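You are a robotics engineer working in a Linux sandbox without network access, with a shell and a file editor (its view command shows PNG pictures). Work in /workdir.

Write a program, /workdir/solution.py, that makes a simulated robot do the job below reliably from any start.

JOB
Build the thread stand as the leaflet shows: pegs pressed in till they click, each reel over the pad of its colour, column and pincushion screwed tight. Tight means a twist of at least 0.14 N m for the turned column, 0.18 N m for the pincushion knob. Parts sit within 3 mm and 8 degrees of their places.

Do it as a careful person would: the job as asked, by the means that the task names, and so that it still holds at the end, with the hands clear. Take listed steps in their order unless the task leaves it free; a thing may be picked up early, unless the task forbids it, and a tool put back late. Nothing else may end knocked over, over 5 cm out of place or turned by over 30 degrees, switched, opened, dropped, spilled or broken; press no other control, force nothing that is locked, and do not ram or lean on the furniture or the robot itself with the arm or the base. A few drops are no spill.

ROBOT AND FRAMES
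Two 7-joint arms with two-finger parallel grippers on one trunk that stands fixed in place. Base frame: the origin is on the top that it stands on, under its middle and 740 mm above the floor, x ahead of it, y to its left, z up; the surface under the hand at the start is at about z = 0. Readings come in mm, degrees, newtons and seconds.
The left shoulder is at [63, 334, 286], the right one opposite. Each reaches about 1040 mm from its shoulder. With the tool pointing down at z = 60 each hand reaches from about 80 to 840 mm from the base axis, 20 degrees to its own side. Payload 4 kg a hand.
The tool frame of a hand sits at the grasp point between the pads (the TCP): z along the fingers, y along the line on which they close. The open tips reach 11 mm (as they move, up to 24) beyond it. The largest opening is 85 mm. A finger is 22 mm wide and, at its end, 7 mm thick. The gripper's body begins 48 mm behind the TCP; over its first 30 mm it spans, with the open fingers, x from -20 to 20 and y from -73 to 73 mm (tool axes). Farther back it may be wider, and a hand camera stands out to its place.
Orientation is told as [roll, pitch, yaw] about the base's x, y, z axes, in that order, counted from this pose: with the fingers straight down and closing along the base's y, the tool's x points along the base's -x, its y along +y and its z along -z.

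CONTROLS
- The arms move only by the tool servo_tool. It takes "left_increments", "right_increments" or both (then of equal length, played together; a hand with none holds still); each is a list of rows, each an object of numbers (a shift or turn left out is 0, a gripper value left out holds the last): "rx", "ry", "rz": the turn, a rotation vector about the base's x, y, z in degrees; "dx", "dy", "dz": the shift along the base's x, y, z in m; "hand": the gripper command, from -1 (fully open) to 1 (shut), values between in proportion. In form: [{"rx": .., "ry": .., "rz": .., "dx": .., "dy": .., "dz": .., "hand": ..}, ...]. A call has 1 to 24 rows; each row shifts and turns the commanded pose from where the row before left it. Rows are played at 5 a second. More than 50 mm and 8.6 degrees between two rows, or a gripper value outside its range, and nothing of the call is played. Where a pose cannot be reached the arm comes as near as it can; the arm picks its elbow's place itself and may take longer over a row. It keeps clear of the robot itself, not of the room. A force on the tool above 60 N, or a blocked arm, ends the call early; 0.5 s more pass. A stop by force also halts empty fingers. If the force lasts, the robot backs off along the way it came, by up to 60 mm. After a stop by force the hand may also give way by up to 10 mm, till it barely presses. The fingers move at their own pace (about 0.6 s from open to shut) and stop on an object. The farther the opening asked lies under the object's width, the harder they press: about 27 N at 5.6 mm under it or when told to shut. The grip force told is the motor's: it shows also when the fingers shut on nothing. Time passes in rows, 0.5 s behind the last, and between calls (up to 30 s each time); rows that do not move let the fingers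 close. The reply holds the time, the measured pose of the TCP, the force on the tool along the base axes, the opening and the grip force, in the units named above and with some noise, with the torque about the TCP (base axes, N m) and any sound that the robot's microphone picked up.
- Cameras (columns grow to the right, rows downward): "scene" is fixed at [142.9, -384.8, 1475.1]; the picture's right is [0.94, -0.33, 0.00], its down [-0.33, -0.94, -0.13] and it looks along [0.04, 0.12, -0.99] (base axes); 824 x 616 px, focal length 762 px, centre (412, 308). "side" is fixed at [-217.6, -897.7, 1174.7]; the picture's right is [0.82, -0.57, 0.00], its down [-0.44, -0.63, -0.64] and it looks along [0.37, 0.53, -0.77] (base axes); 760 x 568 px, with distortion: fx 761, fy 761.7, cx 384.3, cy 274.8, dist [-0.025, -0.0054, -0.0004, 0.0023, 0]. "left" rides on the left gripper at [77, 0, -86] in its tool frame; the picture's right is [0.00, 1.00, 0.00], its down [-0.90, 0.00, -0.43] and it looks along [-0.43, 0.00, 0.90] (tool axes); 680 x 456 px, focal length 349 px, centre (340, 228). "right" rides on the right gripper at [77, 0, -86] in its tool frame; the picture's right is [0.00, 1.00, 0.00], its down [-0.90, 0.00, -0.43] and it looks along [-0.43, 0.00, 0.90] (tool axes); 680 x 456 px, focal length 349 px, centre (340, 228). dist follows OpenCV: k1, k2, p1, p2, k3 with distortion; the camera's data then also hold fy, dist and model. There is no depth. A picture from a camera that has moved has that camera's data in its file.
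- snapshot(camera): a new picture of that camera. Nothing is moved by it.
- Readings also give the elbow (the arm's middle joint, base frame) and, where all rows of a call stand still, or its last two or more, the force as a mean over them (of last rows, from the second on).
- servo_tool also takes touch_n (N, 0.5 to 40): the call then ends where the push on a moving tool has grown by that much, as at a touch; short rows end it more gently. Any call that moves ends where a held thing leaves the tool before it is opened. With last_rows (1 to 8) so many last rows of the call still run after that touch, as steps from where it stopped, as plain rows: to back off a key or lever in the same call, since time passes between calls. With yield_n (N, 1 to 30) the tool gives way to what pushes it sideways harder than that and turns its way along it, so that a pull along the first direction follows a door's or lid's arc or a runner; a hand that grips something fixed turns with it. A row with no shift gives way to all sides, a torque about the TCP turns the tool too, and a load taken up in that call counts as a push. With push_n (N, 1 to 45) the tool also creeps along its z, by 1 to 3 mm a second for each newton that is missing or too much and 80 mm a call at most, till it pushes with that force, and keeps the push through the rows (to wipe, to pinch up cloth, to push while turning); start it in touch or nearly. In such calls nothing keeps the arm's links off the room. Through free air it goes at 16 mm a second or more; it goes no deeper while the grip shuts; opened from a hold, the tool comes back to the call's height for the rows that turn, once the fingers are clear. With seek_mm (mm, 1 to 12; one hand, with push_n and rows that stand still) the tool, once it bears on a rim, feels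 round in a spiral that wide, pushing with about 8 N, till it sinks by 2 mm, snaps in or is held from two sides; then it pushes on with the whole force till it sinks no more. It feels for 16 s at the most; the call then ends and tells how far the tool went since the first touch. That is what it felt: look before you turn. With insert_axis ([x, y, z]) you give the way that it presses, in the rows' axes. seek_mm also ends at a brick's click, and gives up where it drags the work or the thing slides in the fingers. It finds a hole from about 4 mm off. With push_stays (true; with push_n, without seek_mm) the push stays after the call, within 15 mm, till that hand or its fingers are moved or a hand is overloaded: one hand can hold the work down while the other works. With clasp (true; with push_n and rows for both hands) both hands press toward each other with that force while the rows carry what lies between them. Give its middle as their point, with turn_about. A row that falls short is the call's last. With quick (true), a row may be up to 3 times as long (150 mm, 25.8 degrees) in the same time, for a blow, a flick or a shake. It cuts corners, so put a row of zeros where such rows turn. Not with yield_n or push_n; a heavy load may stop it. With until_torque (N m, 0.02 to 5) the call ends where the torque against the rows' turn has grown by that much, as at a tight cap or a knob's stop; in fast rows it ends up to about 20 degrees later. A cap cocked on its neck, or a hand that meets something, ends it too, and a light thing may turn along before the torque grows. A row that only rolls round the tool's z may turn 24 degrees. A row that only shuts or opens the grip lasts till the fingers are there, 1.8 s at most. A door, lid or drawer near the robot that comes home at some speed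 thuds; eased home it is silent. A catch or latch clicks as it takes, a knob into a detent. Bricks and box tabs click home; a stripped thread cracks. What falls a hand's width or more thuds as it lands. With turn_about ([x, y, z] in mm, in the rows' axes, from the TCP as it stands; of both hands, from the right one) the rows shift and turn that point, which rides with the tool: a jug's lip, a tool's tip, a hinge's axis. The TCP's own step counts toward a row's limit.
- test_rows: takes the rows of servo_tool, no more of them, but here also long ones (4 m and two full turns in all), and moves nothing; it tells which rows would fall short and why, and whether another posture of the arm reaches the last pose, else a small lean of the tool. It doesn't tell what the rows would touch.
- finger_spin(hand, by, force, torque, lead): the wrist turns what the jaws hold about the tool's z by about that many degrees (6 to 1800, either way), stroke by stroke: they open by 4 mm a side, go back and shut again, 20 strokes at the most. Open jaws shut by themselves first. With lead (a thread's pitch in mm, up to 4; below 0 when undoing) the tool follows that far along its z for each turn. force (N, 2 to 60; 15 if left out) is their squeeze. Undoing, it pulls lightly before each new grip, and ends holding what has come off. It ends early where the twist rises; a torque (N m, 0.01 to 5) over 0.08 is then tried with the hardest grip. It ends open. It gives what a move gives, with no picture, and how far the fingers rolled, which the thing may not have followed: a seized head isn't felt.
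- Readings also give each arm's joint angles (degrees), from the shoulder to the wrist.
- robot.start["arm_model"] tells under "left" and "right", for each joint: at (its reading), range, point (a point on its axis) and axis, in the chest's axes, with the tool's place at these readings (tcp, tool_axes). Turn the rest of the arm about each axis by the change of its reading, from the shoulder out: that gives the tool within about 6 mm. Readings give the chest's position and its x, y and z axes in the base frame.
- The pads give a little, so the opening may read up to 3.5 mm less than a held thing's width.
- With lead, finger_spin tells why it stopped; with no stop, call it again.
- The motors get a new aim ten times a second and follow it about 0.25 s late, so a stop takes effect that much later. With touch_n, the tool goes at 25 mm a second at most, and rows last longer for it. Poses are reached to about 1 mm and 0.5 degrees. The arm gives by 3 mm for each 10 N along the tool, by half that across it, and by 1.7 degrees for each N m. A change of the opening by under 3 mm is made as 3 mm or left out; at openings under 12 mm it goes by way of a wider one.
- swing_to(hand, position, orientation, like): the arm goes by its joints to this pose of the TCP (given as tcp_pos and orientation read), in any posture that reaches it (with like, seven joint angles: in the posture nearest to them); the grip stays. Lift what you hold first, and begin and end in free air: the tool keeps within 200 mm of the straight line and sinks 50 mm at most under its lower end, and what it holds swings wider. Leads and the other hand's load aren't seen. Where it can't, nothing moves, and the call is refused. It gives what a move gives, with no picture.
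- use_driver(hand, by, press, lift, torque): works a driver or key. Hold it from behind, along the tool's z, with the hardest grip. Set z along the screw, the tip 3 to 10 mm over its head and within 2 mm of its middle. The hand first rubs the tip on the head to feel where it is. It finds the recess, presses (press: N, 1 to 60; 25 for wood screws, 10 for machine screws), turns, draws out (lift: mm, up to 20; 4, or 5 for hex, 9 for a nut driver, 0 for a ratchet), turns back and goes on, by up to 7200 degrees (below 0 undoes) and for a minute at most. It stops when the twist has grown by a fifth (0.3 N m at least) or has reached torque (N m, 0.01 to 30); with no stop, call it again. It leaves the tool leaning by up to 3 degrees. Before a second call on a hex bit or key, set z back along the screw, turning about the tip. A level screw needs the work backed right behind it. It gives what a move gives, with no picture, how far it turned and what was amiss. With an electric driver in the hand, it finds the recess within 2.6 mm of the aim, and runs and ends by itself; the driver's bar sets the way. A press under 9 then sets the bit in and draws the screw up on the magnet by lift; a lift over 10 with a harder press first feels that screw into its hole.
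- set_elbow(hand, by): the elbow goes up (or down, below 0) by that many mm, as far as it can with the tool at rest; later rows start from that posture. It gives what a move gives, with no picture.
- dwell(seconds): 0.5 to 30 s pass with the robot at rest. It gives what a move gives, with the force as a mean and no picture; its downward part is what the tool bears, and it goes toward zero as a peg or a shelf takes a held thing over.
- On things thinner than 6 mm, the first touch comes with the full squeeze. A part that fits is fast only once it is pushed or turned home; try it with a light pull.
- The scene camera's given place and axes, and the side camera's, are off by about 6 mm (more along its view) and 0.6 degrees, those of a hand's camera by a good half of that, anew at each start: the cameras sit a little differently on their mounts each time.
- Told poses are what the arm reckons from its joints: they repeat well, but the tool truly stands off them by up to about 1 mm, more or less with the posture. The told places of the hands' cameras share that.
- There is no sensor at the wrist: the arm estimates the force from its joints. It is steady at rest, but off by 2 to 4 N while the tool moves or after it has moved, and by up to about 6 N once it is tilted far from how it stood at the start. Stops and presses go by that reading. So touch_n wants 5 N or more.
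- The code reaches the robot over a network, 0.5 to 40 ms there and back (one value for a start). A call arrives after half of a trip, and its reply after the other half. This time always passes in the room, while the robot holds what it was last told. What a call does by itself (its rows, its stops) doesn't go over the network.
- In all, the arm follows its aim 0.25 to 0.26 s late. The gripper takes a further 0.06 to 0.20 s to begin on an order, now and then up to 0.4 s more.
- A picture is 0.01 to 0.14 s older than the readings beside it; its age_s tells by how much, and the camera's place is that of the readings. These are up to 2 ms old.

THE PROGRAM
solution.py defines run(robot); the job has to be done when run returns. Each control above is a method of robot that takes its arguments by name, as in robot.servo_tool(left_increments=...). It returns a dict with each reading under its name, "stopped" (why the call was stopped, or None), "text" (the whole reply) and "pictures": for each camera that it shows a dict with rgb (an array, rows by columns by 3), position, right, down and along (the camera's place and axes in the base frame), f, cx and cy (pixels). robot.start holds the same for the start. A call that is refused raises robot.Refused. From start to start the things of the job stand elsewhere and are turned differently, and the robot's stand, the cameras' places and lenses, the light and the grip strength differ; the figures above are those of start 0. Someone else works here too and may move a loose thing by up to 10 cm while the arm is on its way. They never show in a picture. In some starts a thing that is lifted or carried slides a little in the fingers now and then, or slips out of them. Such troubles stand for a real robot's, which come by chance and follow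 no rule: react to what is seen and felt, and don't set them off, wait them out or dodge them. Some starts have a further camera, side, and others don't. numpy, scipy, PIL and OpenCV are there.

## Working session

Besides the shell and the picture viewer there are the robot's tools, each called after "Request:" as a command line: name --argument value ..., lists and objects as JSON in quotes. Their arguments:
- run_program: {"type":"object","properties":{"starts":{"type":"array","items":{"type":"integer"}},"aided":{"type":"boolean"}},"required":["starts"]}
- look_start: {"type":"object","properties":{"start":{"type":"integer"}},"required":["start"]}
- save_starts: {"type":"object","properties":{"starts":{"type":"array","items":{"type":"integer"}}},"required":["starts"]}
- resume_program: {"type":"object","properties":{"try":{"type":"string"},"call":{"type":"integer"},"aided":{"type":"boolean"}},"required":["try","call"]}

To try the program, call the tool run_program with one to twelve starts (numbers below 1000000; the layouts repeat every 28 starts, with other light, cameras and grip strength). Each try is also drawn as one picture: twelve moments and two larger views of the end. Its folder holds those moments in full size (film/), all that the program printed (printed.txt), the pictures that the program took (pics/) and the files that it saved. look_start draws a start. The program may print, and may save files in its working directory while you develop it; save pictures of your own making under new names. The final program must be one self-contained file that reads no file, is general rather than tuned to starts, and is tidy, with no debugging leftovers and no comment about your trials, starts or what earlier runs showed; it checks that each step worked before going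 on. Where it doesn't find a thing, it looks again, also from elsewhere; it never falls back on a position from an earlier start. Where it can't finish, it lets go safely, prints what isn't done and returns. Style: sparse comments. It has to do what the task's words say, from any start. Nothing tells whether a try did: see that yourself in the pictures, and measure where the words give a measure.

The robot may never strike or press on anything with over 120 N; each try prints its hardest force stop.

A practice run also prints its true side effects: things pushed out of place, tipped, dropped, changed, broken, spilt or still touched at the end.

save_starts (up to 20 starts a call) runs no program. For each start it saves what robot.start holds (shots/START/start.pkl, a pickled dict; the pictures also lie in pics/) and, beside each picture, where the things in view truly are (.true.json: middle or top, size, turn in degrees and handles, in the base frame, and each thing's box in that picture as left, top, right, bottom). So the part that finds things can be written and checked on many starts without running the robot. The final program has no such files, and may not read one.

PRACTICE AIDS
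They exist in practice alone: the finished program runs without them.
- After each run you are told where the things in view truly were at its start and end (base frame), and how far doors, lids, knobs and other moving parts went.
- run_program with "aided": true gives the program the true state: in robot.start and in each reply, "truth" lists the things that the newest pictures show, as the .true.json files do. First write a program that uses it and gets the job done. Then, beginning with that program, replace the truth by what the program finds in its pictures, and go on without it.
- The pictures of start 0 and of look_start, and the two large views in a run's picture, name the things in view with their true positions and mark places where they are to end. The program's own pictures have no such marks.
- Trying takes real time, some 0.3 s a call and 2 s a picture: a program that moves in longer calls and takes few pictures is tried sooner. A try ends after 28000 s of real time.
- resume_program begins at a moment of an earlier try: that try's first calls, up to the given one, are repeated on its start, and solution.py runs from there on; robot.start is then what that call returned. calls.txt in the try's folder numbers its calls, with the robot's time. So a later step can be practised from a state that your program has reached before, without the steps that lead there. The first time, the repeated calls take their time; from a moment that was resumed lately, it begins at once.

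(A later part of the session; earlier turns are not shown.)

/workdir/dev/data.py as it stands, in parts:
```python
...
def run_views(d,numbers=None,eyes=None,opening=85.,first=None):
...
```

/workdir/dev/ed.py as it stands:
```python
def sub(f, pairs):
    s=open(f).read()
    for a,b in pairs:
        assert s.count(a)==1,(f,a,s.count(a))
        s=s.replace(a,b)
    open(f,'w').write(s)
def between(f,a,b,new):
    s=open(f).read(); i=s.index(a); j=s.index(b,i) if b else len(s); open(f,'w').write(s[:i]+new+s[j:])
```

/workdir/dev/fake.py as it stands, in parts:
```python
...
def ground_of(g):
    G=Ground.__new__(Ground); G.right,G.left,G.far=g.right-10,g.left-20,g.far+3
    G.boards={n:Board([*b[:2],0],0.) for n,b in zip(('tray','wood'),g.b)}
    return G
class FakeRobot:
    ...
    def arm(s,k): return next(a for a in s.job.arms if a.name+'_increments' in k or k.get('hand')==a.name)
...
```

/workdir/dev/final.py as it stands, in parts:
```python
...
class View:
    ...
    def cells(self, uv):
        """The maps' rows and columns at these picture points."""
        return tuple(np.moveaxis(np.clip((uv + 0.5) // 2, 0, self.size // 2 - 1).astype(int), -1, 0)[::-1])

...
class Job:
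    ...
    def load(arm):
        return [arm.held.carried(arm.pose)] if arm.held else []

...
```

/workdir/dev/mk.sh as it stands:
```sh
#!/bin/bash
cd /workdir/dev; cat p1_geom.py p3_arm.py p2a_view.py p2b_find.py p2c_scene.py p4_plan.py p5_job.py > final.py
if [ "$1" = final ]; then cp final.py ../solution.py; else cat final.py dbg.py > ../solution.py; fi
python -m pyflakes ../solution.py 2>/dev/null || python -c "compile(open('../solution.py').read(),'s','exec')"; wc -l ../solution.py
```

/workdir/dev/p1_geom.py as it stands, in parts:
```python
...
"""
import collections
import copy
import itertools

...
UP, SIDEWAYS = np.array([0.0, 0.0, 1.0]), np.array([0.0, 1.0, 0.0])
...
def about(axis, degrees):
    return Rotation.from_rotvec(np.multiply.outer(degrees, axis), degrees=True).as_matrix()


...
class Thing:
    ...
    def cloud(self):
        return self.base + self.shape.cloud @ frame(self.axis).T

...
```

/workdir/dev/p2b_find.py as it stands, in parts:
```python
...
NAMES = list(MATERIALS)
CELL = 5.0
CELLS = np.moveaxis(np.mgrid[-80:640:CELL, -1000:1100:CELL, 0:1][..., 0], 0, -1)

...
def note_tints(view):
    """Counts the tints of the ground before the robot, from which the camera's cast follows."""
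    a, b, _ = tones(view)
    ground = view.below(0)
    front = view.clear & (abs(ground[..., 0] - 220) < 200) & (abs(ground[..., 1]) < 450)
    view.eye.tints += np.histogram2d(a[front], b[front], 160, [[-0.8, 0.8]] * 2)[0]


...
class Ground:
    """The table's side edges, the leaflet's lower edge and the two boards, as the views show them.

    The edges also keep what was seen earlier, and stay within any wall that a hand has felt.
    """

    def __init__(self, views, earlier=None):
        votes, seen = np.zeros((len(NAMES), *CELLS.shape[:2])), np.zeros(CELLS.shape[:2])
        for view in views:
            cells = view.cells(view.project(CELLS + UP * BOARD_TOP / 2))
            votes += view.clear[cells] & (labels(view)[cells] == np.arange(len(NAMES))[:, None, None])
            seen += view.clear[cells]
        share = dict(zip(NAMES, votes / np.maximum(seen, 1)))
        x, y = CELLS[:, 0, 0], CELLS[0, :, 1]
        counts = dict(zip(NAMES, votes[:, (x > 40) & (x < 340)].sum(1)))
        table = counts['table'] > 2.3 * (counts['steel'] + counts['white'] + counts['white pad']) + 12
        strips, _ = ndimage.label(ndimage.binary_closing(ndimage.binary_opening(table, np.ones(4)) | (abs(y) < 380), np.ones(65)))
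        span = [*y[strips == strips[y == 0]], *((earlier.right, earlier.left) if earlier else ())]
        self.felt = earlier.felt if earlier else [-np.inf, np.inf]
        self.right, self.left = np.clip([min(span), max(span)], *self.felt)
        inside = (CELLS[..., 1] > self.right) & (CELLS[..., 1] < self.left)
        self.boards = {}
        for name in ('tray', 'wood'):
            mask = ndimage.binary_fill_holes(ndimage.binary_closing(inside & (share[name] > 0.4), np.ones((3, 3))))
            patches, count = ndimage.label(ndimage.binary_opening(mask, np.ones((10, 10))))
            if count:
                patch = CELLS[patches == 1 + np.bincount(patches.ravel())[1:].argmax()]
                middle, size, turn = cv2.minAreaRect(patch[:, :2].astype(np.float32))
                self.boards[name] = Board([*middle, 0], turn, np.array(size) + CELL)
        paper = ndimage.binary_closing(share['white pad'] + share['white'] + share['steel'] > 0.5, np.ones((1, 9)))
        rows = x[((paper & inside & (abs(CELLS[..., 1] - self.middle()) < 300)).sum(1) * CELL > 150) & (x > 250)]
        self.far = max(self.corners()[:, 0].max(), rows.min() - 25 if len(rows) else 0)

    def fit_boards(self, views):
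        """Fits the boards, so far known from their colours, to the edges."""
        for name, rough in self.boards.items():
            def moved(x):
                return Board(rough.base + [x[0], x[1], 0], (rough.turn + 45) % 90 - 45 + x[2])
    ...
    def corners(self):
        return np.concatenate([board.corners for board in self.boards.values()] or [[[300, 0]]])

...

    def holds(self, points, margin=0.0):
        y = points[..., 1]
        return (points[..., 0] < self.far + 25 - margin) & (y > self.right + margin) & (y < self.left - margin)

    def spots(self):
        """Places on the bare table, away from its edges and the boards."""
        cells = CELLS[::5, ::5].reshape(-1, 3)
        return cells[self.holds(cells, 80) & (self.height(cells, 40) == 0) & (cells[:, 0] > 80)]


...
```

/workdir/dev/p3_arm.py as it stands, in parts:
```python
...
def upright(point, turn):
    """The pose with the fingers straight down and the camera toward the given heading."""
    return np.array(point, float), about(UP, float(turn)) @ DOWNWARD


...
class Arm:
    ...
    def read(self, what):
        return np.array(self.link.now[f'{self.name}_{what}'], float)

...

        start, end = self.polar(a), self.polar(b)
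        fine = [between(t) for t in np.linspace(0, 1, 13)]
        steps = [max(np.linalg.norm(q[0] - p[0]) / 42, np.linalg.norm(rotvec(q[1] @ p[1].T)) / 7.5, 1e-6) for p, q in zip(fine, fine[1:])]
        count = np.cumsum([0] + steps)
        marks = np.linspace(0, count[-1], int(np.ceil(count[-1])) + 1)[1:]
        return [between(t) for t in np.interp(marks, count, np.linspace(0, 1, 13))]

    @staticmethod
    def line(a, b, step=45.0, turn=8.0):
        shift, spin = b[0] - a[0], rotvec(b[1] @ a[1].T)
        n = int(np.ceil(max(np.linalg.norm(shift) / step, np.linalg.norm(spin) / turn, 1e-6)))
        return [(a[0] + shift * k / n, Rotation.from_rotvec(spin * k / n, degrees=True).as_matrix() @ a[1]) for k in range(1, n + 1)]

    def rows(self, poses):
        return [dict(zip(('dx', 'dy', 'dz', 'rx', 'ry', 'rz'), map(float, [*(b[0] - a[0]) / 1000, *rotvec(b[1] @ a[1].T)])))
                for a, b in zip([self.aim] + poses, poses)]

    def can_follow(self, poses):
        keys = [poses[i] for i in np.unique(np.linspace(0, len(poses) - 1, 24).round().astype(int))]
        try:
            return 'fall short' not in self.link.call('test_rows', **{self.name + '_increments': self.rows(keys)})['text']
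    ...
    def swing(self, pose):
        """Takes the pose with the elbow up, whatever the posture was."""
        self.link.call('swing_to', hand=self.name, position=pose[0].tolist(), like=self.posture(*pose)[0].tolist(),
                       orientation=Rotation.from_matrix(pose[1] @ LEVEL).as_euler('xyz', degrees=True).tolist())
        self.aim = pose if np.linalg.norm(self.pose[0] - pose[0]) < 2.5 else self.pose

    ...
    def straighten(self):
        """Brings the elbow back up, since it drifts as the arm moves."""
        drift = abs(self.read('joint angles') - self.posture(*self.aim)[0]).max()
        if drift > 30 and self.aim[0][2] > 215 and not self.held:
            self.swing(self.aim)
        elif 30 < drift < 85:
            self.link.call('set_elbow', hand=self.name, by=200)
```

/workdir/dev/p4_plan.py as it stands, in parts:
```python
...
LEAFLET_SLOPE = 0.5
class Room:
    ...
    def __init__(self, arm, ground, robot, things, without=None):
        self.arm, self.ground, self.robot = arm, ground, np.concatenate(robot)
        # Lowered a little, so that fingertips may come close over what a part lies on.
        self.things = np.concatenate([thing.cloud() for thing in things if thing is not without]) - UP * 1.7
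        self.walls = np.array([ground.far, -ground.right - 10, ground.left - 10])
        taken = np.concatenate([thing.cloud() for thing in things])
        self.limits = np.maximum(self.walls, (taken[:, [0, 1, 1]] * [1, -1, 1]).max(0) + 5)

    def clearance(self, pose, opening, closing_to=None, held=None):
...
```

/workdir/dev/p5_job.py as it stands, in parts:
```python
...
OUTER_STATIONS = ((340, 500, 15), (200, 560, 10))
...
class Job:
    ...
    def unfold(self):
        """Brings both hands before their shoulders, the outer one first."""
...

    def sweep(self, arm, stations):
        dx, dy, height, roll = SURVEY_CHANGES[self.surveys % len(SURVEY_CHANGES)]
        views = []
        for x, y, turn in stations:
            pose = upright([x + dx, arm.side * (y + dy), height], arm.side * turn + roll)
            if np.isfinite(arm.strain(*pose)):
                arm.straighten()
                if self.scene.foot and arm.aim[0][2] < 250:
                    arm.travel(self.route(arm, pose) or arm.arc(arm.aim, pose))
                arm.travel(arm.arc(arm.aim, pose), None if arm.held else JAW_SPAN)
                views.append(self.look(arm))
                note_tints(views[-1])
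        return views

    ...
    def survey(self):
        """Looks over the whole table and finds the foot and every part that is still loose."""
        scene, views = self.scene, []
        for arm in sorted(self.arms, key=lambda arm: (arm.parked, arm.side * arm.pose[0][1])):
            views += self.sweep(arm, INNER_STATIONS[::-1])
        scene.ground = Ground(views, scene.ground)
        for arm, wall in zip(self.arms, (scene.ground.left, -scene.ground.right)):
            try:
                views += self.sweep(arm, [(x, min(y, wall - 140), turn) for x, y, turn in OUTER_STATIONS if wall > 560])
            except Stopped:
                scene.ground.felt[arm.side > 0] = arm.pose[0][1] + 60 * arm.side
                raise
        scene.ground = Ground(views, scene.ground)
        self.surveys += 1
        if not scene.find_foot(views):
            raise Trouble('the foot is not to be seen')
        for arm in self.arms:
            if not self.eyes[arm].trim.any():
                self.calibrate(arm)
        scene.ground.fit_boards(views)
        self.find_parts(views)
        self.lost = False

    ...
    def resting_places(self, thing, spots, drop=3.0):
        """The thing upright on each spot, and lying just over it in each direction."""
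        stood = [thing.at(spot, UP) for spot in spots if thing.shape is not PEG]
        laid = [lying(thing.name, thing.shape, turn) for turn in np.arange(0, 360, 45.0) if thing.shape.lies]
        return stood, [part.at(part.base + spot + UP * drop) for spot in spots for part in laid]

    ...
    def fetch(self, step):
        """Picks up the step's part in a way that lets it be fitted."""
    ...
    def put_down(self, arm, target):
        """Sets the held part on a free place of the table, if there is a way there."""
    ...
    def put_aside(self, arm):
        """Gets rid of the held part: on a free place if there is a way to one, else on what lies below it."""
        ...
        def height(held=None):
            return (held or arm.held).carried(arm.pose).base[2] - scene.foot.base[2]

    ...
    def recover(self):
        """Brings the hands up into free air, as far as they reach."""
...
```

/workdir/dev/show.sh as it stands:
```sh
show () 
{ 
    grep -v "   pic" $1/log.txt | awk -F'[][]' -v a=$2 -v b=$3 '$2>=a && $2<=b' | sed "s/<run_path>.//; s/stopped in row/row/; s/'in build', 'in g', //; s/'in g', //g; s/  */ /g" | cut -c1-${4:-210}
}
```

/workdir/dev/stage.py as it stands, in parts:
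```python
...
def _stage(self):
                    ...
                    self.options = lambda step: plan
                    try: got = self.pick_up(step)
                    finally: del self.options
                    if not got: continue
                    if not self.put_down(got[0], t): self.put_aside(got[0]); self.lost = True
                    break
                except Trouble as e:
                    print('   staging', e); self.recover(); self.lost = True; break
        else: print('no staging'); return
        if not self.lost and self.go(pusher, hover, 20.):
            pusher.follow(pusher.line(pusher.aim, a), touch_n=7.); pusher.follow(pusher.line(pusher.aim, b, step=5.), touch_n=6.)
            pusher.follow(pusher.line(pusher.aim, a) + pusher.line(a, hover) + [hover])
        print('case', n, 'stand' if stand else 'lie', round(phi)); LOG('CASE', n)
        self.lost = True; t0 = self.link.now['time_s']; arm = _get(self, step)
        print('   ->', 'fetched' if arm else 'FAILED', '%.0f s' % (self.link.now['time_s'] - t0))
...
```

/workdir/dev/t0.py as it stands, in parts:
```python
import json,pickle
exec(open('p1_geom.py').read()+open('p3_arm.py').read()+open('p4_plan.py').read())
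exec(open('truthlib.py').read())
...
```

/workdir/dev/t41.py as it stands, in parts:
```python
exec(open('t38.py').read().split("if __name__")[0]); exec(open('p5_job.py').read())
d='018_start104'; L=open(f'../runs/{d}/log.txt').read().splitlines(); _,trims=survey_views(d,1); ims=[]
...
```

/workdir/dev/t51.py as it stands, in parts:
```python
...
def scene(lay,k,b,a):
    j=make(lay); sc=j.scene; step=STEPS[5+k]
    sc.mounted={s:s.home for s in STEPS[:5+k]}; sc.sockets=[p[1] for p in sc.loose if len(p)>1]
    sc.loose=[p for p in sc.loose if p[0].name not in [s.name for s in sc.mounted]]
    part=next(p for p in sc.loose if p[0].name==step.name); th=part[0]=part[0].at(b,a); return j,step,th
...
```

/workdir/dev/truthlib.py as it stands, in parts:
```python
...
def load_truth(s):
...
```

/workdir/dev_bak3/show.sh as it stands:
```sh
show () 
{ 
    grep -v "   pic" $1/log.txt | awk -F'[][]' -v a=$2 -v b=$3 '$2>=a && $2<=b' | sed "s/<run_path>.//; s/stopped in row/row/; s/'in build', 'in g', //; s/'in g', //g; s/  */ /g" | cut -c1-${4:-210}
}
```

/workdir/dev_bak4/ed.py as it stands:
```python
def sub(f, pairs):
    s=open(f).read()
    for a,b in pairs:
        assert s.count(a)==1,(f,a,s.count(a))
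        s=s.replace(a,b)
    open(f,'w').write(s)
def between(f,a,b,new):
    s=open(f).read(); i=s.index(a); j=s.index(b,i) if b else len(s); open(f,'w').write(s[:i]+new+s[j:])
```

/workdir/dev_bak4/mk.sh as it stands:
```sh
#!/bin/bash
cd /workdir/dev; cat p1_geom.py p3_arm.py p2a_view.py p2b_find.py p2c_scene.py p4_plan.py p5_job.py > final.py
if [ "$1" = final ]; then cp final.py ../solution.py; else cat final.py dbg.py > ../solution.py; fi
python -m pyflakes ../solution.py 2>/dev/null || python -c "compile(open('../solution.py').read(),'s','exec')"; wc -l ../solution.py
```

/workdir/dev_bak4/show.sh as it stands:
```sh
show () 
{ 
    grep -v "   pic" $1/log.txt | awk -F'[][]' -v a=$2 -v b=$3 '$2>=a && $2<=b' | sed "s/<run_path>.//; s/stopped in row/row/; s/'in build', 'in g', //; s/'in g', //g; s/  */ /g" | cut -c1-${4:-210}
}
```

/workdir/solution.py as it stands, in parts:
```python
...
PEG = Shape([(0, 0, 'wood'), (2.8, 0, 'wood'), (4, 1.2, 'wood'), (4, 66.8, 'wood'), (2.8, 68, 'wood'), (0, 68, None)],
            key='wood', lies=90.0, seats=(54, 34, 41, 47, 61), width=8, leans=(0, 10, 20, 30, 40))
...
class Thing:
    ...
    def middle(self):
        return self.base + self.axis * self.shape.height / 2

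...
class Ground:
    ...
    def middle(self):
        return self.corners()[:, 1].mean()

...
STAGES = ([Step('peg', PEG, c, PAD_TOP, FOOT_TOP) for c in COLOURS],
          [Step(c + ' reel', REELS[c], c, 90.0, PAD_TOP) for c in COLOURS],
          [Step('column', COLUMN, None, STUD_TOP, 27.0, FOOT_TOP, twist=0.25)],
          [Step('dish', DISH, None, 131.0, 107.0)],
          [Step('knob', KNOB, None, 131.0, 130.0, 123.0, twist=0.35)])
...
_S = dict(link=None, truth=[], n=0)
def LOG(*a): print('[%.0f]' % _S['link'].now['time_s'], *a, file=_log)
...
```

```bash
cd /workdir; source dev/show.sh; d=runs/033_start275; grep -nE "TROUBLE|SURVEY|parts|CASE" $d/log.txt | cut -c1-230 | tail -14; grep -o "ground .*" $d/log.txt | tail -1; ls $d/pics | wc -l; grep -E "pic [0-9]+" $d/log.txt | tail -130 | awk '{printf "%s %s %s; ", $1,$3,$4}'; cat dev/mont.py
```

```text
542:[1104] TROUBLE <run_path>.Trouble: the blue reel is not to be seen ['in _get', 'in fetch', 'in pick_up', 'in options']
543:[1127] SURVEY call 551
557:[1156]   parts 12 dis[265, -237, 13]/7?0.85 red[297, 390, 30]/1 gre[290, 560, 30]/1 whi[192, 477, 30]/1 yel[159, 531, 31]/0 col[250, 21, 63]/0 kno[281, -110, 33]/1 peg[172, -130, 42]/1 peg[175, -179, 42]/1 peg[175, 21, 42]/1 p
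570:[1232]   parts 12 kno[280, -110, 34]/4?0.63 dis[265, -237, 13]/7?0.85 gre[288, 559, 30]/0 red[297, 391, 31]/0 whi[191, 477, 31]/0 yel[157, 530, 30]/0 col[249, 21, 63]/0 peg[172, -130, 42]/1 peg[175, -179, 42]/1 peg[176, 22, 42
571:[1232] TROUBLE <run_path>.Trouble: the blue reel is not to be seen ['in _get', 'in fetch', 'in pick_up', 'in options']
572:[1254] SURVEY call 603
586:[1282]   parts 12 red[298, 390, 30]/1?0.66 dis[264, -237, 13]/7?0.91 gre[290, 559, 31]/0 whi[193, 477, 30]/0 yel[158, 530, 30]/0 col[249, 21, 63]/0 kno[281, -109, 33]/1 peg[174, -129, 42]/1 peg[176, -180, 42]/1 peg[175, 21, 42
602:[1374]   parts 12 whi[192, 477, 30]/0 gre[290, 560, 31]/0?0.66 kno[280, -109, 34]/1?0.66 dis[264, -237, 13]/7?0.91 red[297, 390, 32]/0 yel[157, 530, 30]/0 col[250, 22, 63]/1 peg[174, -129, 42]/1 peg[176, -180, 42]/1 peg[176, 2
606:[1414]   parts 12 kno[280, -109, 34]/1?0.66 dis[264, -237, 13]/7?0.91 red[297, 390, 31]/0 gre[289, 559, 30]/0 whi[191, 476, 30]/0 yel[157, 530, 30]/0 col[250, 22, 63]/1 peg[174, -129, 42]/0 peg[176, -180, 42]/1 peg[176, 21, 42
607:[1414] TROUBLE <run_path>.Trouble: the blue reel is not to be seen ['in _get', 'in fetch', 'in pick_up', 'in options']
608:[1435] SURVEY call 670
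621:[1460]   parts 12 red[297, 390, 31]/1 dis[265, -237, 13]/7?0.86 whi[192, 476, 31]/0 yel[158, 530, 31]/1 gre[291, 560, 31]/1 col[250, 21, 63]/0 kno[281, -110, 33]/2 peg[174, -129, 42]/1 peg[175, -180, 42]/0 peg[175, 21, 42]/1 p
633:[1536]   parts 12 col[248, 21, 62]/0 dis[265, -237, 13]/7?0.86 gre[289, 559, 30]/0 red[297, 390, 32]/1 whi[191, 476, 30]/0 yel[157, 529, 30]/0 kno[280, -109, 35]/1 peg[174, -129, 42]/1 peg[175, -180, 42]/0 peg[176, 21, 42]/1 p
634:[1536] TROUBLE <run_path>.Trouble: the blue reel is not to be seen ['in _get', 'in fetch', 'in pick_up', 'in options']
ground -460.0 830.0 425.0 12
438
[682] 86 left; [684] 87 left; [686] 88 right; [688] 89 right; [689] 90 right; [690] 91 right; [693] 92 left; [694] 93 left; [726] 94 left; [740] 95 left; [758] 96 right; [767] 97 right; [783] 98 left; [785] 99 left; [786] 100 left; [802] 101 left; [814] 102 left; [817] 103 left; [819] 104 left; [823] 105 left; [826] 106 right; [827] 107 right; [829] 108 right; [830] 109 right; [833] 110 left; [835] 111 left; [864] 112 left; [869] 113 left; [871] 114 left; [872] 115 left; [874] 116 right; [878] 117 right; [880] 118 right; [881] 119 right; [884] 120 left; [888] 121 left; [909] 122 right; [913] 123 right; [919] 124 right; [930] 125 left; [936] 126 left; [942] 127 left; [947] 128 left; [954] 129 left; [960] 130 left; [987] 131 left; [992] 132 left; [994] 133 left; [995] 134 left; [998] 135 right; [999] 136 right; [1001] 137 right; [1002] 138 right; [1005] 139 left; [1009] 140 left; [1032] 141 left; [1036] 142 left; [1042] 143 left; [1053] 144 right; [1057] 145 right; [1063] 146 right; [1074] 147 left; [1080] 148 left; [1086] 149 left; [1091] 150 left; [1098] 151 left; [1104] 152 left; [1135] 153 left; [1139] 154 left; [1140] 155 left; [1142] 156 left; [1145] 157 right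; [1148] 158 right; [1150] 159 right; [1151] 160 right; [1154] 161 left; [1156] 162 left; [1179] 163 right; [1185] 164 right; [1191] 165 right; [1203] 166 left; [1207] 167 left; [1214] 168 left; [1219] 169 left; [1226] 170 left; [1232] 171 left; [1261] 172 left; [1265] 173 left; [1267] 174 left; [1268] 175 left; [1271] 176 right; [1272] 177 right; [1274] 178 right; [1275] 179 right; [1278] 180 left; [1282] 181 left; [1307] 182 left; [1311] 183 left; [1317] 184 left; [1325] 185 right; [1329] 186 right; [1335] 187 right; [1346] 188 left; [1350] 189 left; [1357] 190 left; [1362] 191 left; [1368] 192 left; [1374] 193 left; [1405] 194 left; [1408] 195 left; [1414] 196 left; [1443] 197 left; [1444] 198 left; [1446] 199 left; [1447] 200 left; [1450] 201 right; [1454] 202 right; [1455] 203 right; [1456] 204 right; [1459] 205 left; [1460] 206 left; [1486] 207 right; [1490] 208 right; [1496] 209 right; [1507] 210 left; [1510] 211 left; [1518] 212 left; [1522] 213 left; [1529] 214 left; [1536] 215 left; import sys,cv2,numpy as np
out,cols,w=sys.argv[1],int(sys.argv[2]),int(sys.argv[3])
ims=[]
for f in sys.argv[4:]:
    r=f.endswith(':r'); f=f[:-2] if r else f
    im=cv2.imread(f)
    if r: im=cv2.rotate(im,cv2.ROTATE_180)
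    h=int(round(im.shape[0]*w/im.shape[1]))
    im=cv2.resize(im,(w,h),interpolation=cv2.INTER_AREA if w<im.shape[1] else cv2.INTER_CUBIC)
    cv2.putText(im,f.split('/')[-1][:-4],(5,18),0,0.55,(0,255,255),1); ims.append(im)
H=max(i.shape[0] for i in ims)
ims=[np.pad(i,((0,H-i.shape[0]),(0,0),(0,0))) for i in ims]
while len(ims)%cols: ims.append(np.zeros_like(ims[0]))
cv2.imwrite(out,np.vstack([np.hstack(ims[i:i+cols]) for i in range(0,len(ims),cols)]))
```

```bash
cd /workdir; d=runs/033_start275; ls $d/pics | sed -n '200,215p'; f=$(ls $d/pics/*.png | sed -n '104,119p'); python dev/mont.py my/m275.png 4 400 $f; cat dev/lib.py | head -60; cat dev/drops.py | head -60
```

```text
463_right.png
471_right.json
471_right.png
480_left.json
480_left.png
482_left.json
482_left.png
484_left.json
484_left.png
496_left.json
496_left.png
503_left.json
503_left.png
505_left.json
505_left.png
507_left.json
import time,sys,os
for f in ('p1_geom','p3_arm','p2a_view','p2b_find','p2c_scene','p4_plan','data','truthlib'):
    if os.path.exists(f+'.py'): exec(compile(open(f+'.py').read(),f+'.py','exec'))
np.set_printoptions(precision=2,suppress=True,linewidth=200)
class _A:
    def __init__(s,y): s.shoulder=np.array([60.,y,286.])
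BODIES=trunk([_A(330),_A(-330)])
def make_views(shots):
    eyes={'left':Eye(),'right':Eye()}; out=[]
    for sh in shots:
        v=View(sh['cam'],eyes[sh['hand']],sh['pose'],sh['opening'],BODIES); v.tag=sh['tag']; v.name=sh['hand']; v.truth=sh['truth']; out.append(v)
    return eyes,out
def draw(view,things,others=(),zoom=3,pad=25,size=None):
    P=[]
    for t in things:
        p,_=t.contour(view.camera()[0],1.5); P.append(p[view.sees(p,[*things,*others])])
    uv=view.project(np.concatenate(P))
    if len(uv)<3: return None
    lo=np.maximum(uv.min(0)-pad,0).astype(int); hi=np.minimum(uv.max(0)+pad,view.size).astype(int)
    if size: zoom=size/(hi-lo).max()
    im=cv2.resize(view.picture['rgb'][lo[1]:hi[1],lo[0]:hi[0],::-1],None,fx=zoom,fy=zoom,interpolation=cv2.INTER_CUBIC)
    for q in (uv-lo+.5)*zoom-.5: cv2.circle(im,tuple((q*16).round().astype(int)),14,(255,0,255),-1,cv2.LINE_AA,4)
    return im
def sheet(ims,cols,name='../my/m1.png'):
    ims=[i for i in ims if i is not None]
    H=max(i.shape[0] for i in ims); W=max(i.shape[1] for i in ims)
    ims=[np.pad(i,((0,H-i.shape[0]),(0,W-i.shape[1]),(0,0))) for i in ims]
    while len(ims)%cols: ims.append(np.zeros_like(ims[0]))
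    cv2.imwrite(name,np.vstack([np.hstack(ims[i:i+cols]) for i in range(0,len(ims),cols)]))
def calibrated(s,shots):
    W=pickle.load(open('worlds.pkl','rb'))[s]
    eyes,views=make_views(shots)
    for h in eyes: eyes[h].trim=W['trim'][h].copy()
    return eyes,views
exec(open('lib.py').read())
def load(s, tag, run='015'):
    D = pickle.load(open(f'../runs/{run}_start{s}/{tag}.pkl', 'rb'))
    eyes = {}
    for h, d in D['eyes'].items(): eyes[h] = Eye(); eyes[h].__dict__.update(d)
    views = []
    for d in D['views']:
        v = View(dict(d['pic'], rgb=cv2.imdecode(d['png'], 1)), eyes[d['hand']], d['pose'], d['opening'], [])
        v.clear = np.unpackbits(d['clear']).reshape(v.clear.shape).astype(bool); v.truth = d['truth']; views.append(v)
    sc = Scene(); sc.ground = Ground.__new__(Ground); sc.ground.__dict__.update(D['ground']); sc.foot = Foot(*D['foot'])
    sc.mounted = {STEPS[i]: h for i, h in D['mounted'].items()}
    sc.sockets = [Thing('socket', SOCKET, b) for b in D['sockets']]
    T = []
    for v in views:
        for t in v.truth:
            if not any(t['name'] == u['name'] and np.linalg.norm(np.subtract(t['centre'], u['centre'])) < 4 for u in T): T.append(t)
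    for t in T:
        n = t['name']; t['key'] = 'peg' if 'peg' in n else n.split()[0] + ' reel' if 'cotton' in n else next((k for k in ('column', 'dish', 'knob') if k in n), None)
    T = [t for t in T if t['key'] and not any(s.name == t['key'] and np.linalg.norm(s.on(sc.foot, h).middle - t['centre']) < 4 for s, h in sc.mounted.items())]
    if tag != 'pegs':
        first = 1 if tag == 'reels' else 2
        sc.seats = lambda so, w, f=sc.seats: [*f(so, w), *([[Thing(x.name, x.shape, st.on(sc.foot, st.rest).base)] for x in STAGES[first]] for st in STAGES[first])]
    return sc, views, D['wide'], T, D['dropped']
TAGS = dict(pegs=lambda k: k == 'peg', reels=lambda k: 'reel' in k, rest=lambda k: k in ('column', 'dish', 'knob'))
if __name__ == '__main__':
    for tag in TAGS:
        for s in range(88, 100):
            try: sc, views, wide, T, dr = load(s, tag)
            except FileNotFoundError: print(s, tag, 'none'); continue
            print(s, len(views), wide, ' '.join('%s%s t%d%s' % (t['key'][:3], [int(c) for c in t['centre']], t['tilt'], '*' * int(gap(np.array(t['centre']), sc.foot.base) < 90)) for t in T if TAGS[tag](t['key'])).replace(', ', ','))
```

View /workdir/my/m275.png

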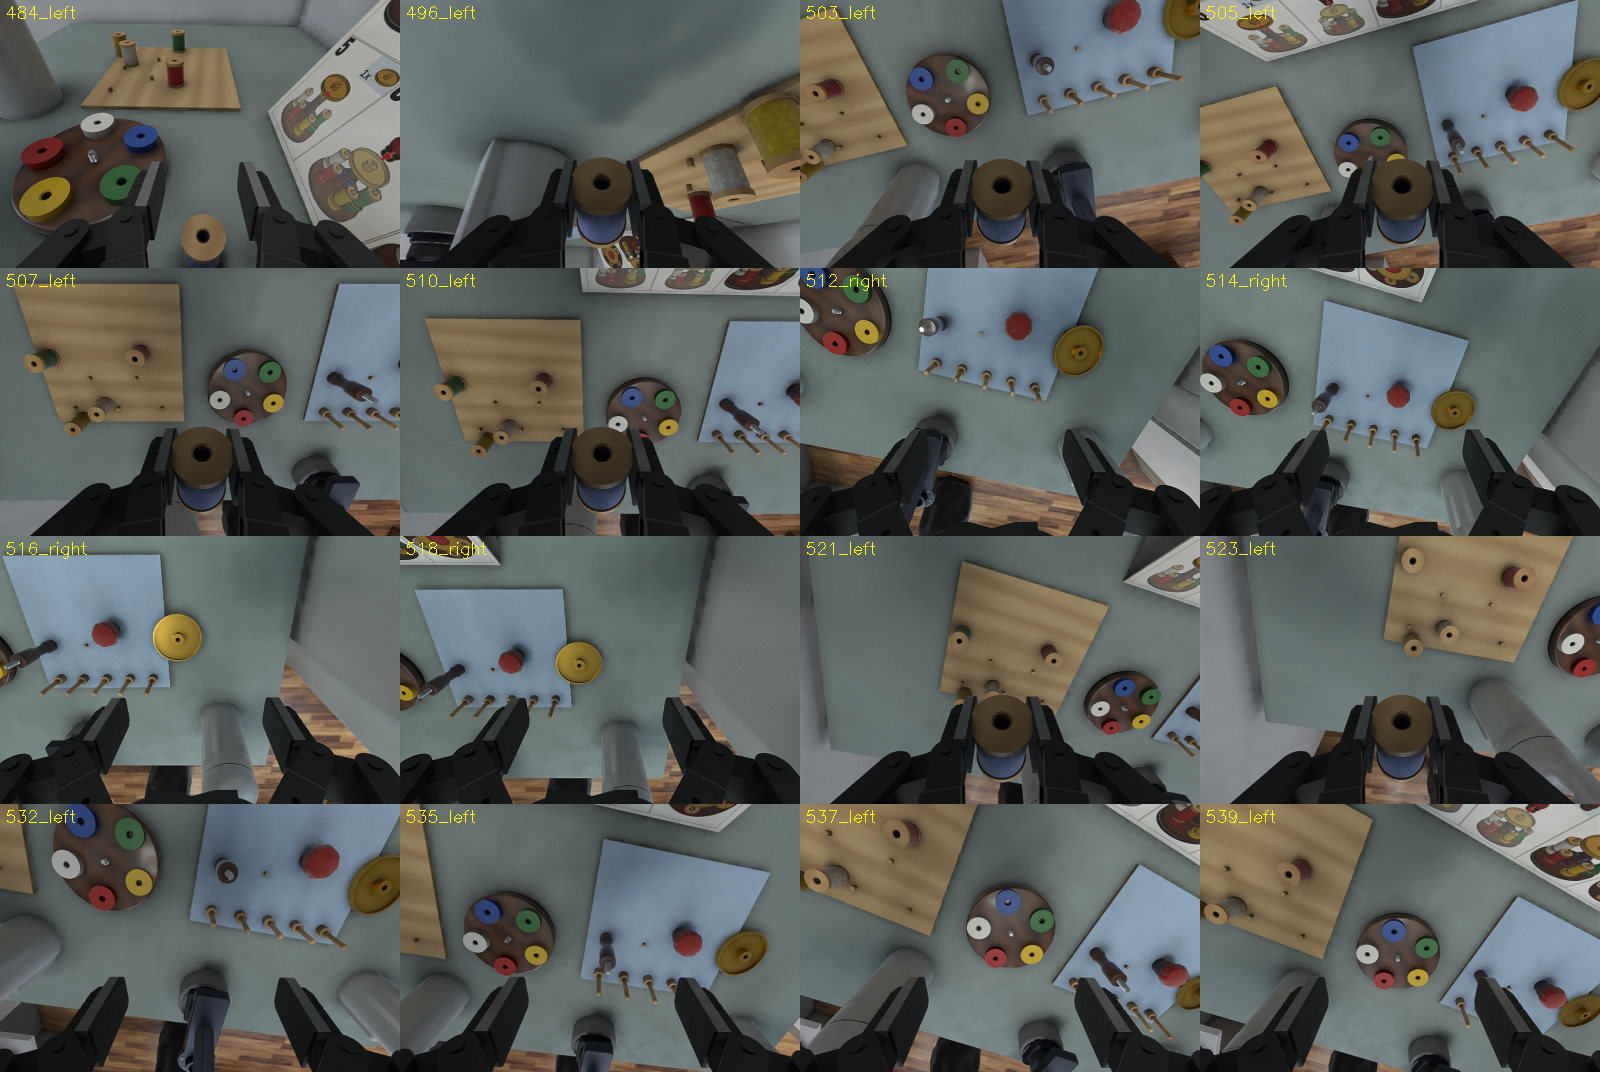

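```bash
cd /workdir/dev; cat data.py; cat ../runs/039_start300/pics/$(ls ../runs/039_start300/pics | grep json | sed -n 8p); echo; python - <<'E'
import json,glob
for s in range(0,28,3):
    for f in glob.glob(f'../shots/{s}/pics/000_scene.true.json'):
        for t in json.load(open(f))['things']:
            if 'leaflet' in t['name']: print(s,{k:v for k,v in t.items() if k!='box'})
E
```

```text
import glob,pickle,re
def load_runs(pattern='../runs/009_start*'):
    out={}
    for d in sorted(glob.glob(pattern)):
        try: D=pickle.load(open(d+'/shots.pkl','rb'))
        except Exception: continue
        s=int(re.search(r'start(\d+)',d).group(1))
        for sh in D['shots']:
            sh['cam']['rgb']=cv2.imdecode(sh['png'],1)[:,:,::-1].copy()
        out[s]=D['shots']
    return out
def merged_truth(shots):
    th={}
    for sh in shots:
        for t in sh['truth']:
            th[(t['name'],round(t['centre'][1]/10) if 'peg' in t['name'] else 0)]=t
    return list(th.values())
def old_view(f,eye,opening=85.):
    o=pickle.load(open(f'../runs/{f}.pkl','rb')); h,c=list(o['pictures'].items())[0]
    Rc=np.column_stack([c['right'],c['down'],c['along']]); Rt=Rc@np.column_stack([[0,1,0],[-.903,0,-.4297],[-.4297,0,.903]]).T
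    v=View(c,eye,(c['position']-Rt@[77,0,-86.5],Rt),opening,BODIES); v.tag=f.split('/')[1]; v.name=h; v.truth=o['truth']; return v
import json
def run_views(d,numbers=None,eyes=None,opening=85.,first=None):
    eyes=eyes or {'left':Eye(),'right':Eye()}; out=[]
    fs=[f for f in sorted(glob.glob(f'../runs/{d}/pics/*.json'),key=lambda f:int(os.path.basename(f).split('_')[0])) if not os.path.basename(f).startswith('000') and 'true' not in f]
    if numbers is not None: fs=[fs[i-1] for i in numbers if i<=len(fs)]
    for f in fs:
        c=json.load(open(f)); h=os.path.basename(f)[:-5].split('_')[1]
        c={k:(np.array(v) if isinstance(v,list) else v) for k,v in c.items()}
        c['rgb']=cv2.imread(f[:-5]+'.png')[:,:,::-1].copy()
        Rc=np.column_stack([c['right'],c['down'],c['along']]); Rt=Rc@np.column_stack([[0,1,0],[-.903,0,-.4297],[-.4297,0,.903]]).T
        v=View(c,eyes[h],(c['position']-Rt@[77,0,-86.5],Rt),opening,BODIES); v.tag=os.path.basename(f)[:-5]; v.name=h; out.append(v)
    return eyes,out
{"position": [436.6, -280.4, 396.5], "right": [-0.0009, -1.0, -0.0043], "down": [-0.9021, -0.001, 0.4316], "along": [-0.4316, 0.0043, -0.9021], "f": 349.0, "cx": 340.0, "cy": 228.0, "age_s": 0.083}
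0 {'name': 'thread stand leaflet', 'centre': [612.0, -169.0, 133.0], 'size': [420.0, 193.0, 265.0], 'yaw': -88.0, 'tilt': 0, 'foot_top_z': [0.0, 265.0]}
3 {'name': 'thread stand leaflet', 'centre': [589.0, 220.0, 133.0], 'size': [420.0, 193.0, 265.0], 'yaw': -93.0, 'tilt': 0, 'foot_top_z': [0.0, 265.0]}
6 {'name': 'thread stand leaflet', 'centre': [539.0, -82.0, 133.0], 'size': [420.0, 193.0, 265.0], 'yaw': -91.0, 'tilt': 0, 'foot_top_z': [0.0, 265.0]}
9 {'name': 'thread stand leaflet', 'centre': [589.0, -50.0, 133.0], 'size': [420.0, 193.0, 265.0], 'yaw': -92.0, 'tilt': 0, 'foot_top_z': [0.0, 265.0]}
12 {'name': 'thread stand leaflet', 'centre': [587.0, -214.0, 133.0], 'size': [420.0, 193.0, 265.0], 'yaw': -92.0, 'tilt': 0, 'foot_top_z': [0.0, 265.0]}
15 {'name': 'thread stand leaflet', 'centre': [591.0, -180.0, 133.0], 'size': [420.0, 193.0, 265.0], 'yaw': -91.0, 'tilt': 0, 'foot_top_z': [0.0, 265.0]}
18 {'name': 'thread stand leaflet', 'centre': [546.0, 69.0, 133.0], 'size': [420.0, 193.0, 265.0], 'yaw': -88.0, 'tilt': 0, 'foot_top_z': [0.0, 265.0]}
21 {'name': 'thread stand leaflet', 'centre': [600.0, -110.0, 133.0], 'size': [420.0, 193.0, 265.0], 'yaw': -91.0, 'tilt': 0, 'foot_top_z': [0.0, 265.0]}
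24 {'name': 'thread stand leaflet', 'centre': [478.0, 319.0, 133.0], 'size': [420.0, 193.0, 265.0], 'yaw': -88.0, 'tilt': 0, 'foot_top_z': [0.0, 265.0]}
27 {'name': 'thread stand leaflet', 'centre': [600.0, -107.0, 133.0], 'size': [420.0, 193.0, 265.0], 'yaw': -89.0, 'tilt': 0, 'foot_top_z': [0.0, 265.0]}
```

```bash
cd /workdir; rm -rf dev_bak5; mkdir dev_bak5; cp dev/p[1-5]*.py dev_bak5/; cd dev; python - <<'E'
from ed import *
sub('p2b_find.py',[
('''    """The table's side edges, the leaflet's lower edge and the two boards, as the views show them.
''','''    """The table's side edges, the leaflet's lower edge, the bays of bare table beside it and the two boards.
'''),
('''        self.far = max(self.corners()[:, 0].max(), rows.min() - 25 if len(rows) else 0)
''','''        self.far = max(self.corners()[:, 0].max(), rows.min() - 25 if len(rows) else 0)
        bare = share['table'][abs(x - self.far - 110) < 55].mean(0) > 0.7
        bare = ndimage.binary_closing(bare | ~inside[0], np.ones(25))
        depths = np.clip(3 * CELL * ndimage.distance_transform_edt(bare) - 45, 0, BAY_DEPTH)
        self.bays = np.maximum(depths, earlier.bays if earlier else 0)
'''),
('''    def holds(self, points, margin=0.0):
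        y = points[..., 1]
        return (points[..., 0] < self.far + 25 - margin) & (y > self.right + margin) & (y < self.left - margin)
''','''    def bay(self, y):
        """How far the table is free beyond the leaflet's lower edge."""
        return np.interp(y, CELLS[0, :, 1], self.bays)

    def holds(self, points, margin=0.0):
        y = points[..., 1]
        return (points[..., 0] < self.far + self.bay(y) + 25 - margin) & (y > self.right + margin) & (y < self.left - margin)
'''),
('''(self.height(cells, 40) == 0) & (cells[:, 0] > 80)]''','''(self.height(cells, 40) == 0) & (cells[:, 0] > 80) & (cells[:, 0] < self.far - 55)]'''),
('''CELL = 5.0
CELLS = np.moveaxis(np.mgrid[-80:640:CELL,''','''CELL, BAY_DEPTH = 5.0, 170.0
CELLS = np.moveaxis(np.mgrid[-80:700:CELL,'''),
])
sub('p4_plan.py',[
('''        taken = np.concatenate([thing.cloud() for thing in things])
        self.limits = np.maximum(self.walls, (taken[:, [0, 1, 1]] * [1, -1, 1]).max(0) + 5)
''','''        x, y, _ = np.concatenate([thing.cloud() for thing in things]).T
        self.limits = np.maximum(self.walls, np.max([x - ground.bay(y), -y, y], 1) + 5)
'''),
('''    @staticmethod
    def inside(points, limits):
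        """The least distance to the leaflet's slope and the right and left walls."""
        x, y, z = points.reshape(-1, 3).T
        return (limits - np.array([x - LEAFLET_SLOPE * np.minimum(z, 300), -y, y]).max(1)).min()
''','''    def inside(self, points, limits):
        """The least distance to the leaflet's slope and the right and left walls."""
        x, y, z = points.reshape(-1, 3).T
        ahead = x - np.maximum(LEAFLET_SLOPE * np.minimum(z, 300), self.ground.bay(y))
        return (limits - np.max([ahead, -y, y], 1)).min()
''')])
sub('p5_job.py',[
('''    def sweep(self, arm, stations):
''','''    def sweep(self, arm, stations, pitch=0.0):
'''),
('''            pose = upright([x + dx, arm.side * (y + dy), height], arm.side * turn + roll)
''','''            p, R = upright([x + dx, arm.side * (y + dy), height], arm.side * turn + roll)
            pose = p, about(SIDEWAYS, -pitch) @ R
'''),
('''for x, y, turn in OUTER_STATIONS if wall > 560])
''','''for x, y, turn in OUTER_STATIONS if wall > 560])
                if self.surveys:
                    views += self.sweep(arm, [(scene.ground.far, y, 0) for y in (np.clip(wall - 170, 280, 560), 170)], 25.0)
''')])
sub('p3_arm.py',[
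('''        if drift > 30 and self.aim[0][2] > 215 and not self.held:
            self.swing(self.aim)
        elif 30 < drift < 85:
''','''        if drift > 30 and self.aim[0][2] > 215 and not self.held:
            with contextlib.suppress(self.link.robot.Refused):
                return self.swing(self.aim)
        if 30 < drift < 85:
''')])
sub('p1_geom.py',[('import collections\nimport copy','import collections\nimport contextlib\nimport copy')])
E
sed -i 's/G.right,G.left,G.far=g.right-10,g.left-20,g.far+3/&; G.bays=np.zeros(CELLS.shape[1])/' fake.py
cat > t55.py <<'E'
exec(open('lib.py').read())
import re
for d in sorted(glob.glob('../runs/039_start*')+glob.glob('../runs/027_start*')):
    s=int(d.split('start')[1]); d=d.split('/')[-1]
    eyes,views=run_views(d,range(1,11))
    for v in views: note_tints(v)
    g=Ground(views); y=CELLS[0,:,1]; ins=(y>g.right)&(y<g.left)
    L=[t for t in load_truth(s%28) if 'leaflet' in t['name']][0]['centre']
    op=(g.bays>0)&ins; e=np.flatnonzero(np.diff(op.astype(int)))
    print(s,'walls',g.right,g.left,'far',g.far,'leaflet front %.0f y %.0f..%.0f'%(L[0]-96,L[1]-210,L[1]+210),'open',y[e],'BAD'*int((g.bay(np.linspace(L[1]-220,L[1]+220,50))>0).any()))
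E
python t55.py
```

```text
210 walls -840.0 425.0 far 435.0 leaflet front 461 y -420..0 open [375. 420.] 
211 walls -710.0 580.0 far 475.0 leaflet front 495 y -390..30 open [] 
212 walls -450.0 825.0 far 425.0 leaflet front 447 y 99..519 open [-450. -345.] 
213 walls -720.0 575.0 far 467.49993896484375 leaflet front 490 y -193..227 open [] 
214 walls -645.0 615.0 far 425.0 leaflet front 450 y -141..279 open [-365. -340.] 
215 walls -715.0 570.0 far 480.0 leaflet front 497 y -238..182 open [] Traceback (most recent call last):
  File "/workdir/dev/t55.py", line 8, in <module>
    L=[t for t in load_truth(s%28) if 'leaflet' in t['name']][0]['centre']
      ~~~~~~~~~~~~~~~~~~~~~~~~~~~~~~~~~~~~~~~~~~~~~~~~~~~~~~~^^^
IndexError: list index out of range
```

```bash
cd /workdir/dev; python - <<'E'
from ed import *
sub('p5_job.py',[
('''                if self.surveys:
                    views += self.sweep(arm, [(scene.ground.far, y, 0) for y in (np.clip(wall - 170, 280, 560), 170)], 25.0)
''',''),
('''            try:
                views += self.sweep(arm, [(x, min''','''            try:
                if self.surveys:
                    views += self.sweep(arm, [(scene.ground.far, y, 0) for y in (170, np.clip(wall - 170, 280, 560))], pitch=25.0)
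                views += self.sweep(arm, [(x, min''')])
E
cat > stage2.py <<'E'

# ---- staging beside the leaflet
def _true(name):
    t = [t for t in _S['truth'] if (name.split()[0] + ' cotton' if 'reel' in name else name) in t['name']]
    return [(u['centre'], u['tilt']) for u in t if u['centre'][0] > 380]
def _get(self, step, far=False):
    for k in range(6):
        try:
            if self.lost: self.survey()
            for a in self.arms:
                if a.held: self.put_aside(a)
            mine = [p for p in self.scene.loose if p[0].name == step.name]
            if far:
                print('   seen', [(p[0].middle.round().tolist(), round(p[0].tilt)) for p in mine if p[0].middle[0] > 380], len(mine))
                if step.shape is PEG:
                    self.scene.loose = [p for p in self.scene.loose if p not in mine or len(p) == 1]; self.scene.sockets += [p[1] for p in mine if len(p) > 1]
            return self.fetch(step)
        except (Trouble, self.link.robot.Refused) as e:
            print('   setback', e); self.recover()
def _bays(g):
    y = CELLS[0, :, 1]; ins = (y > g.right) & (y < g.left); op = (g.bays > 0) & ins; full = (g.bays > 160) & ins
    return 'far %.0f walls %.0f %.0f open %s full %s' % (g.far, g.right, g.left, y[np.flatnonzero(np.diff(op.astype(int)))], y[np.flatnonzero(np.diff(full.astype(int)))])
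def _stage(self):
    rng = np.random.default_rng(); self.unfold()
    self.scene.open_steps = lambda: STAGES[1]
    self.survey(); self.survey(); print(_bays(self.scene.ground))
    for n, step in enumerate([STAGES[1][k] for k in rng.permutation(5)[:3]] + [STAGES[4][0], STAGES[0][0]]):
        self.scene.open_steps = lambda: [step]
        arm = _get(self, step); g = self.scene.ground
        if not arm: print('FAILED to stage'); return
        t = self.load(arm)[0]; t.shape = t.shape.plain
        for _ in range(200):
            spot = np.array([g.far + rng.uniform(35, 150), rng.uniform(g.right + 60, g.left - 60), 0])
            if g.holds(spot, 35):
                stood, laid = self.resting_places(t, [spot]); places = [laid[k] for k in rng.permutation(len(laid))] + stood
                if any(self.put_down(arm, p) for p in places): break
        else: print('no staging'); self.put_aside(arm); continue
        print('case', n, step.name, spot.round(), 'tilt', round(self.scene.loose[-1][0].tilt)); LOG('CASE', n)
        self.scene.ground.bays = 0 * g.bays; self.surveys = 0; self.last_seen = []
        self.lost = True; t0 = self.link.now['time_s']; arm = _get(self, step, True)
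        print('   ->', 'fetched' if arm else 'FAILED', '%.0f s' % (self.link.now['time_s'] - t0), _bays(self.scene.ground))
        if arm: self.put_aside(arm)
Job.build = _stage
E
./mk.sh; cat stage2.py >> ../solution.py; python -m py_compile ../solution.py
```

```text
2120 ../solution.py
```

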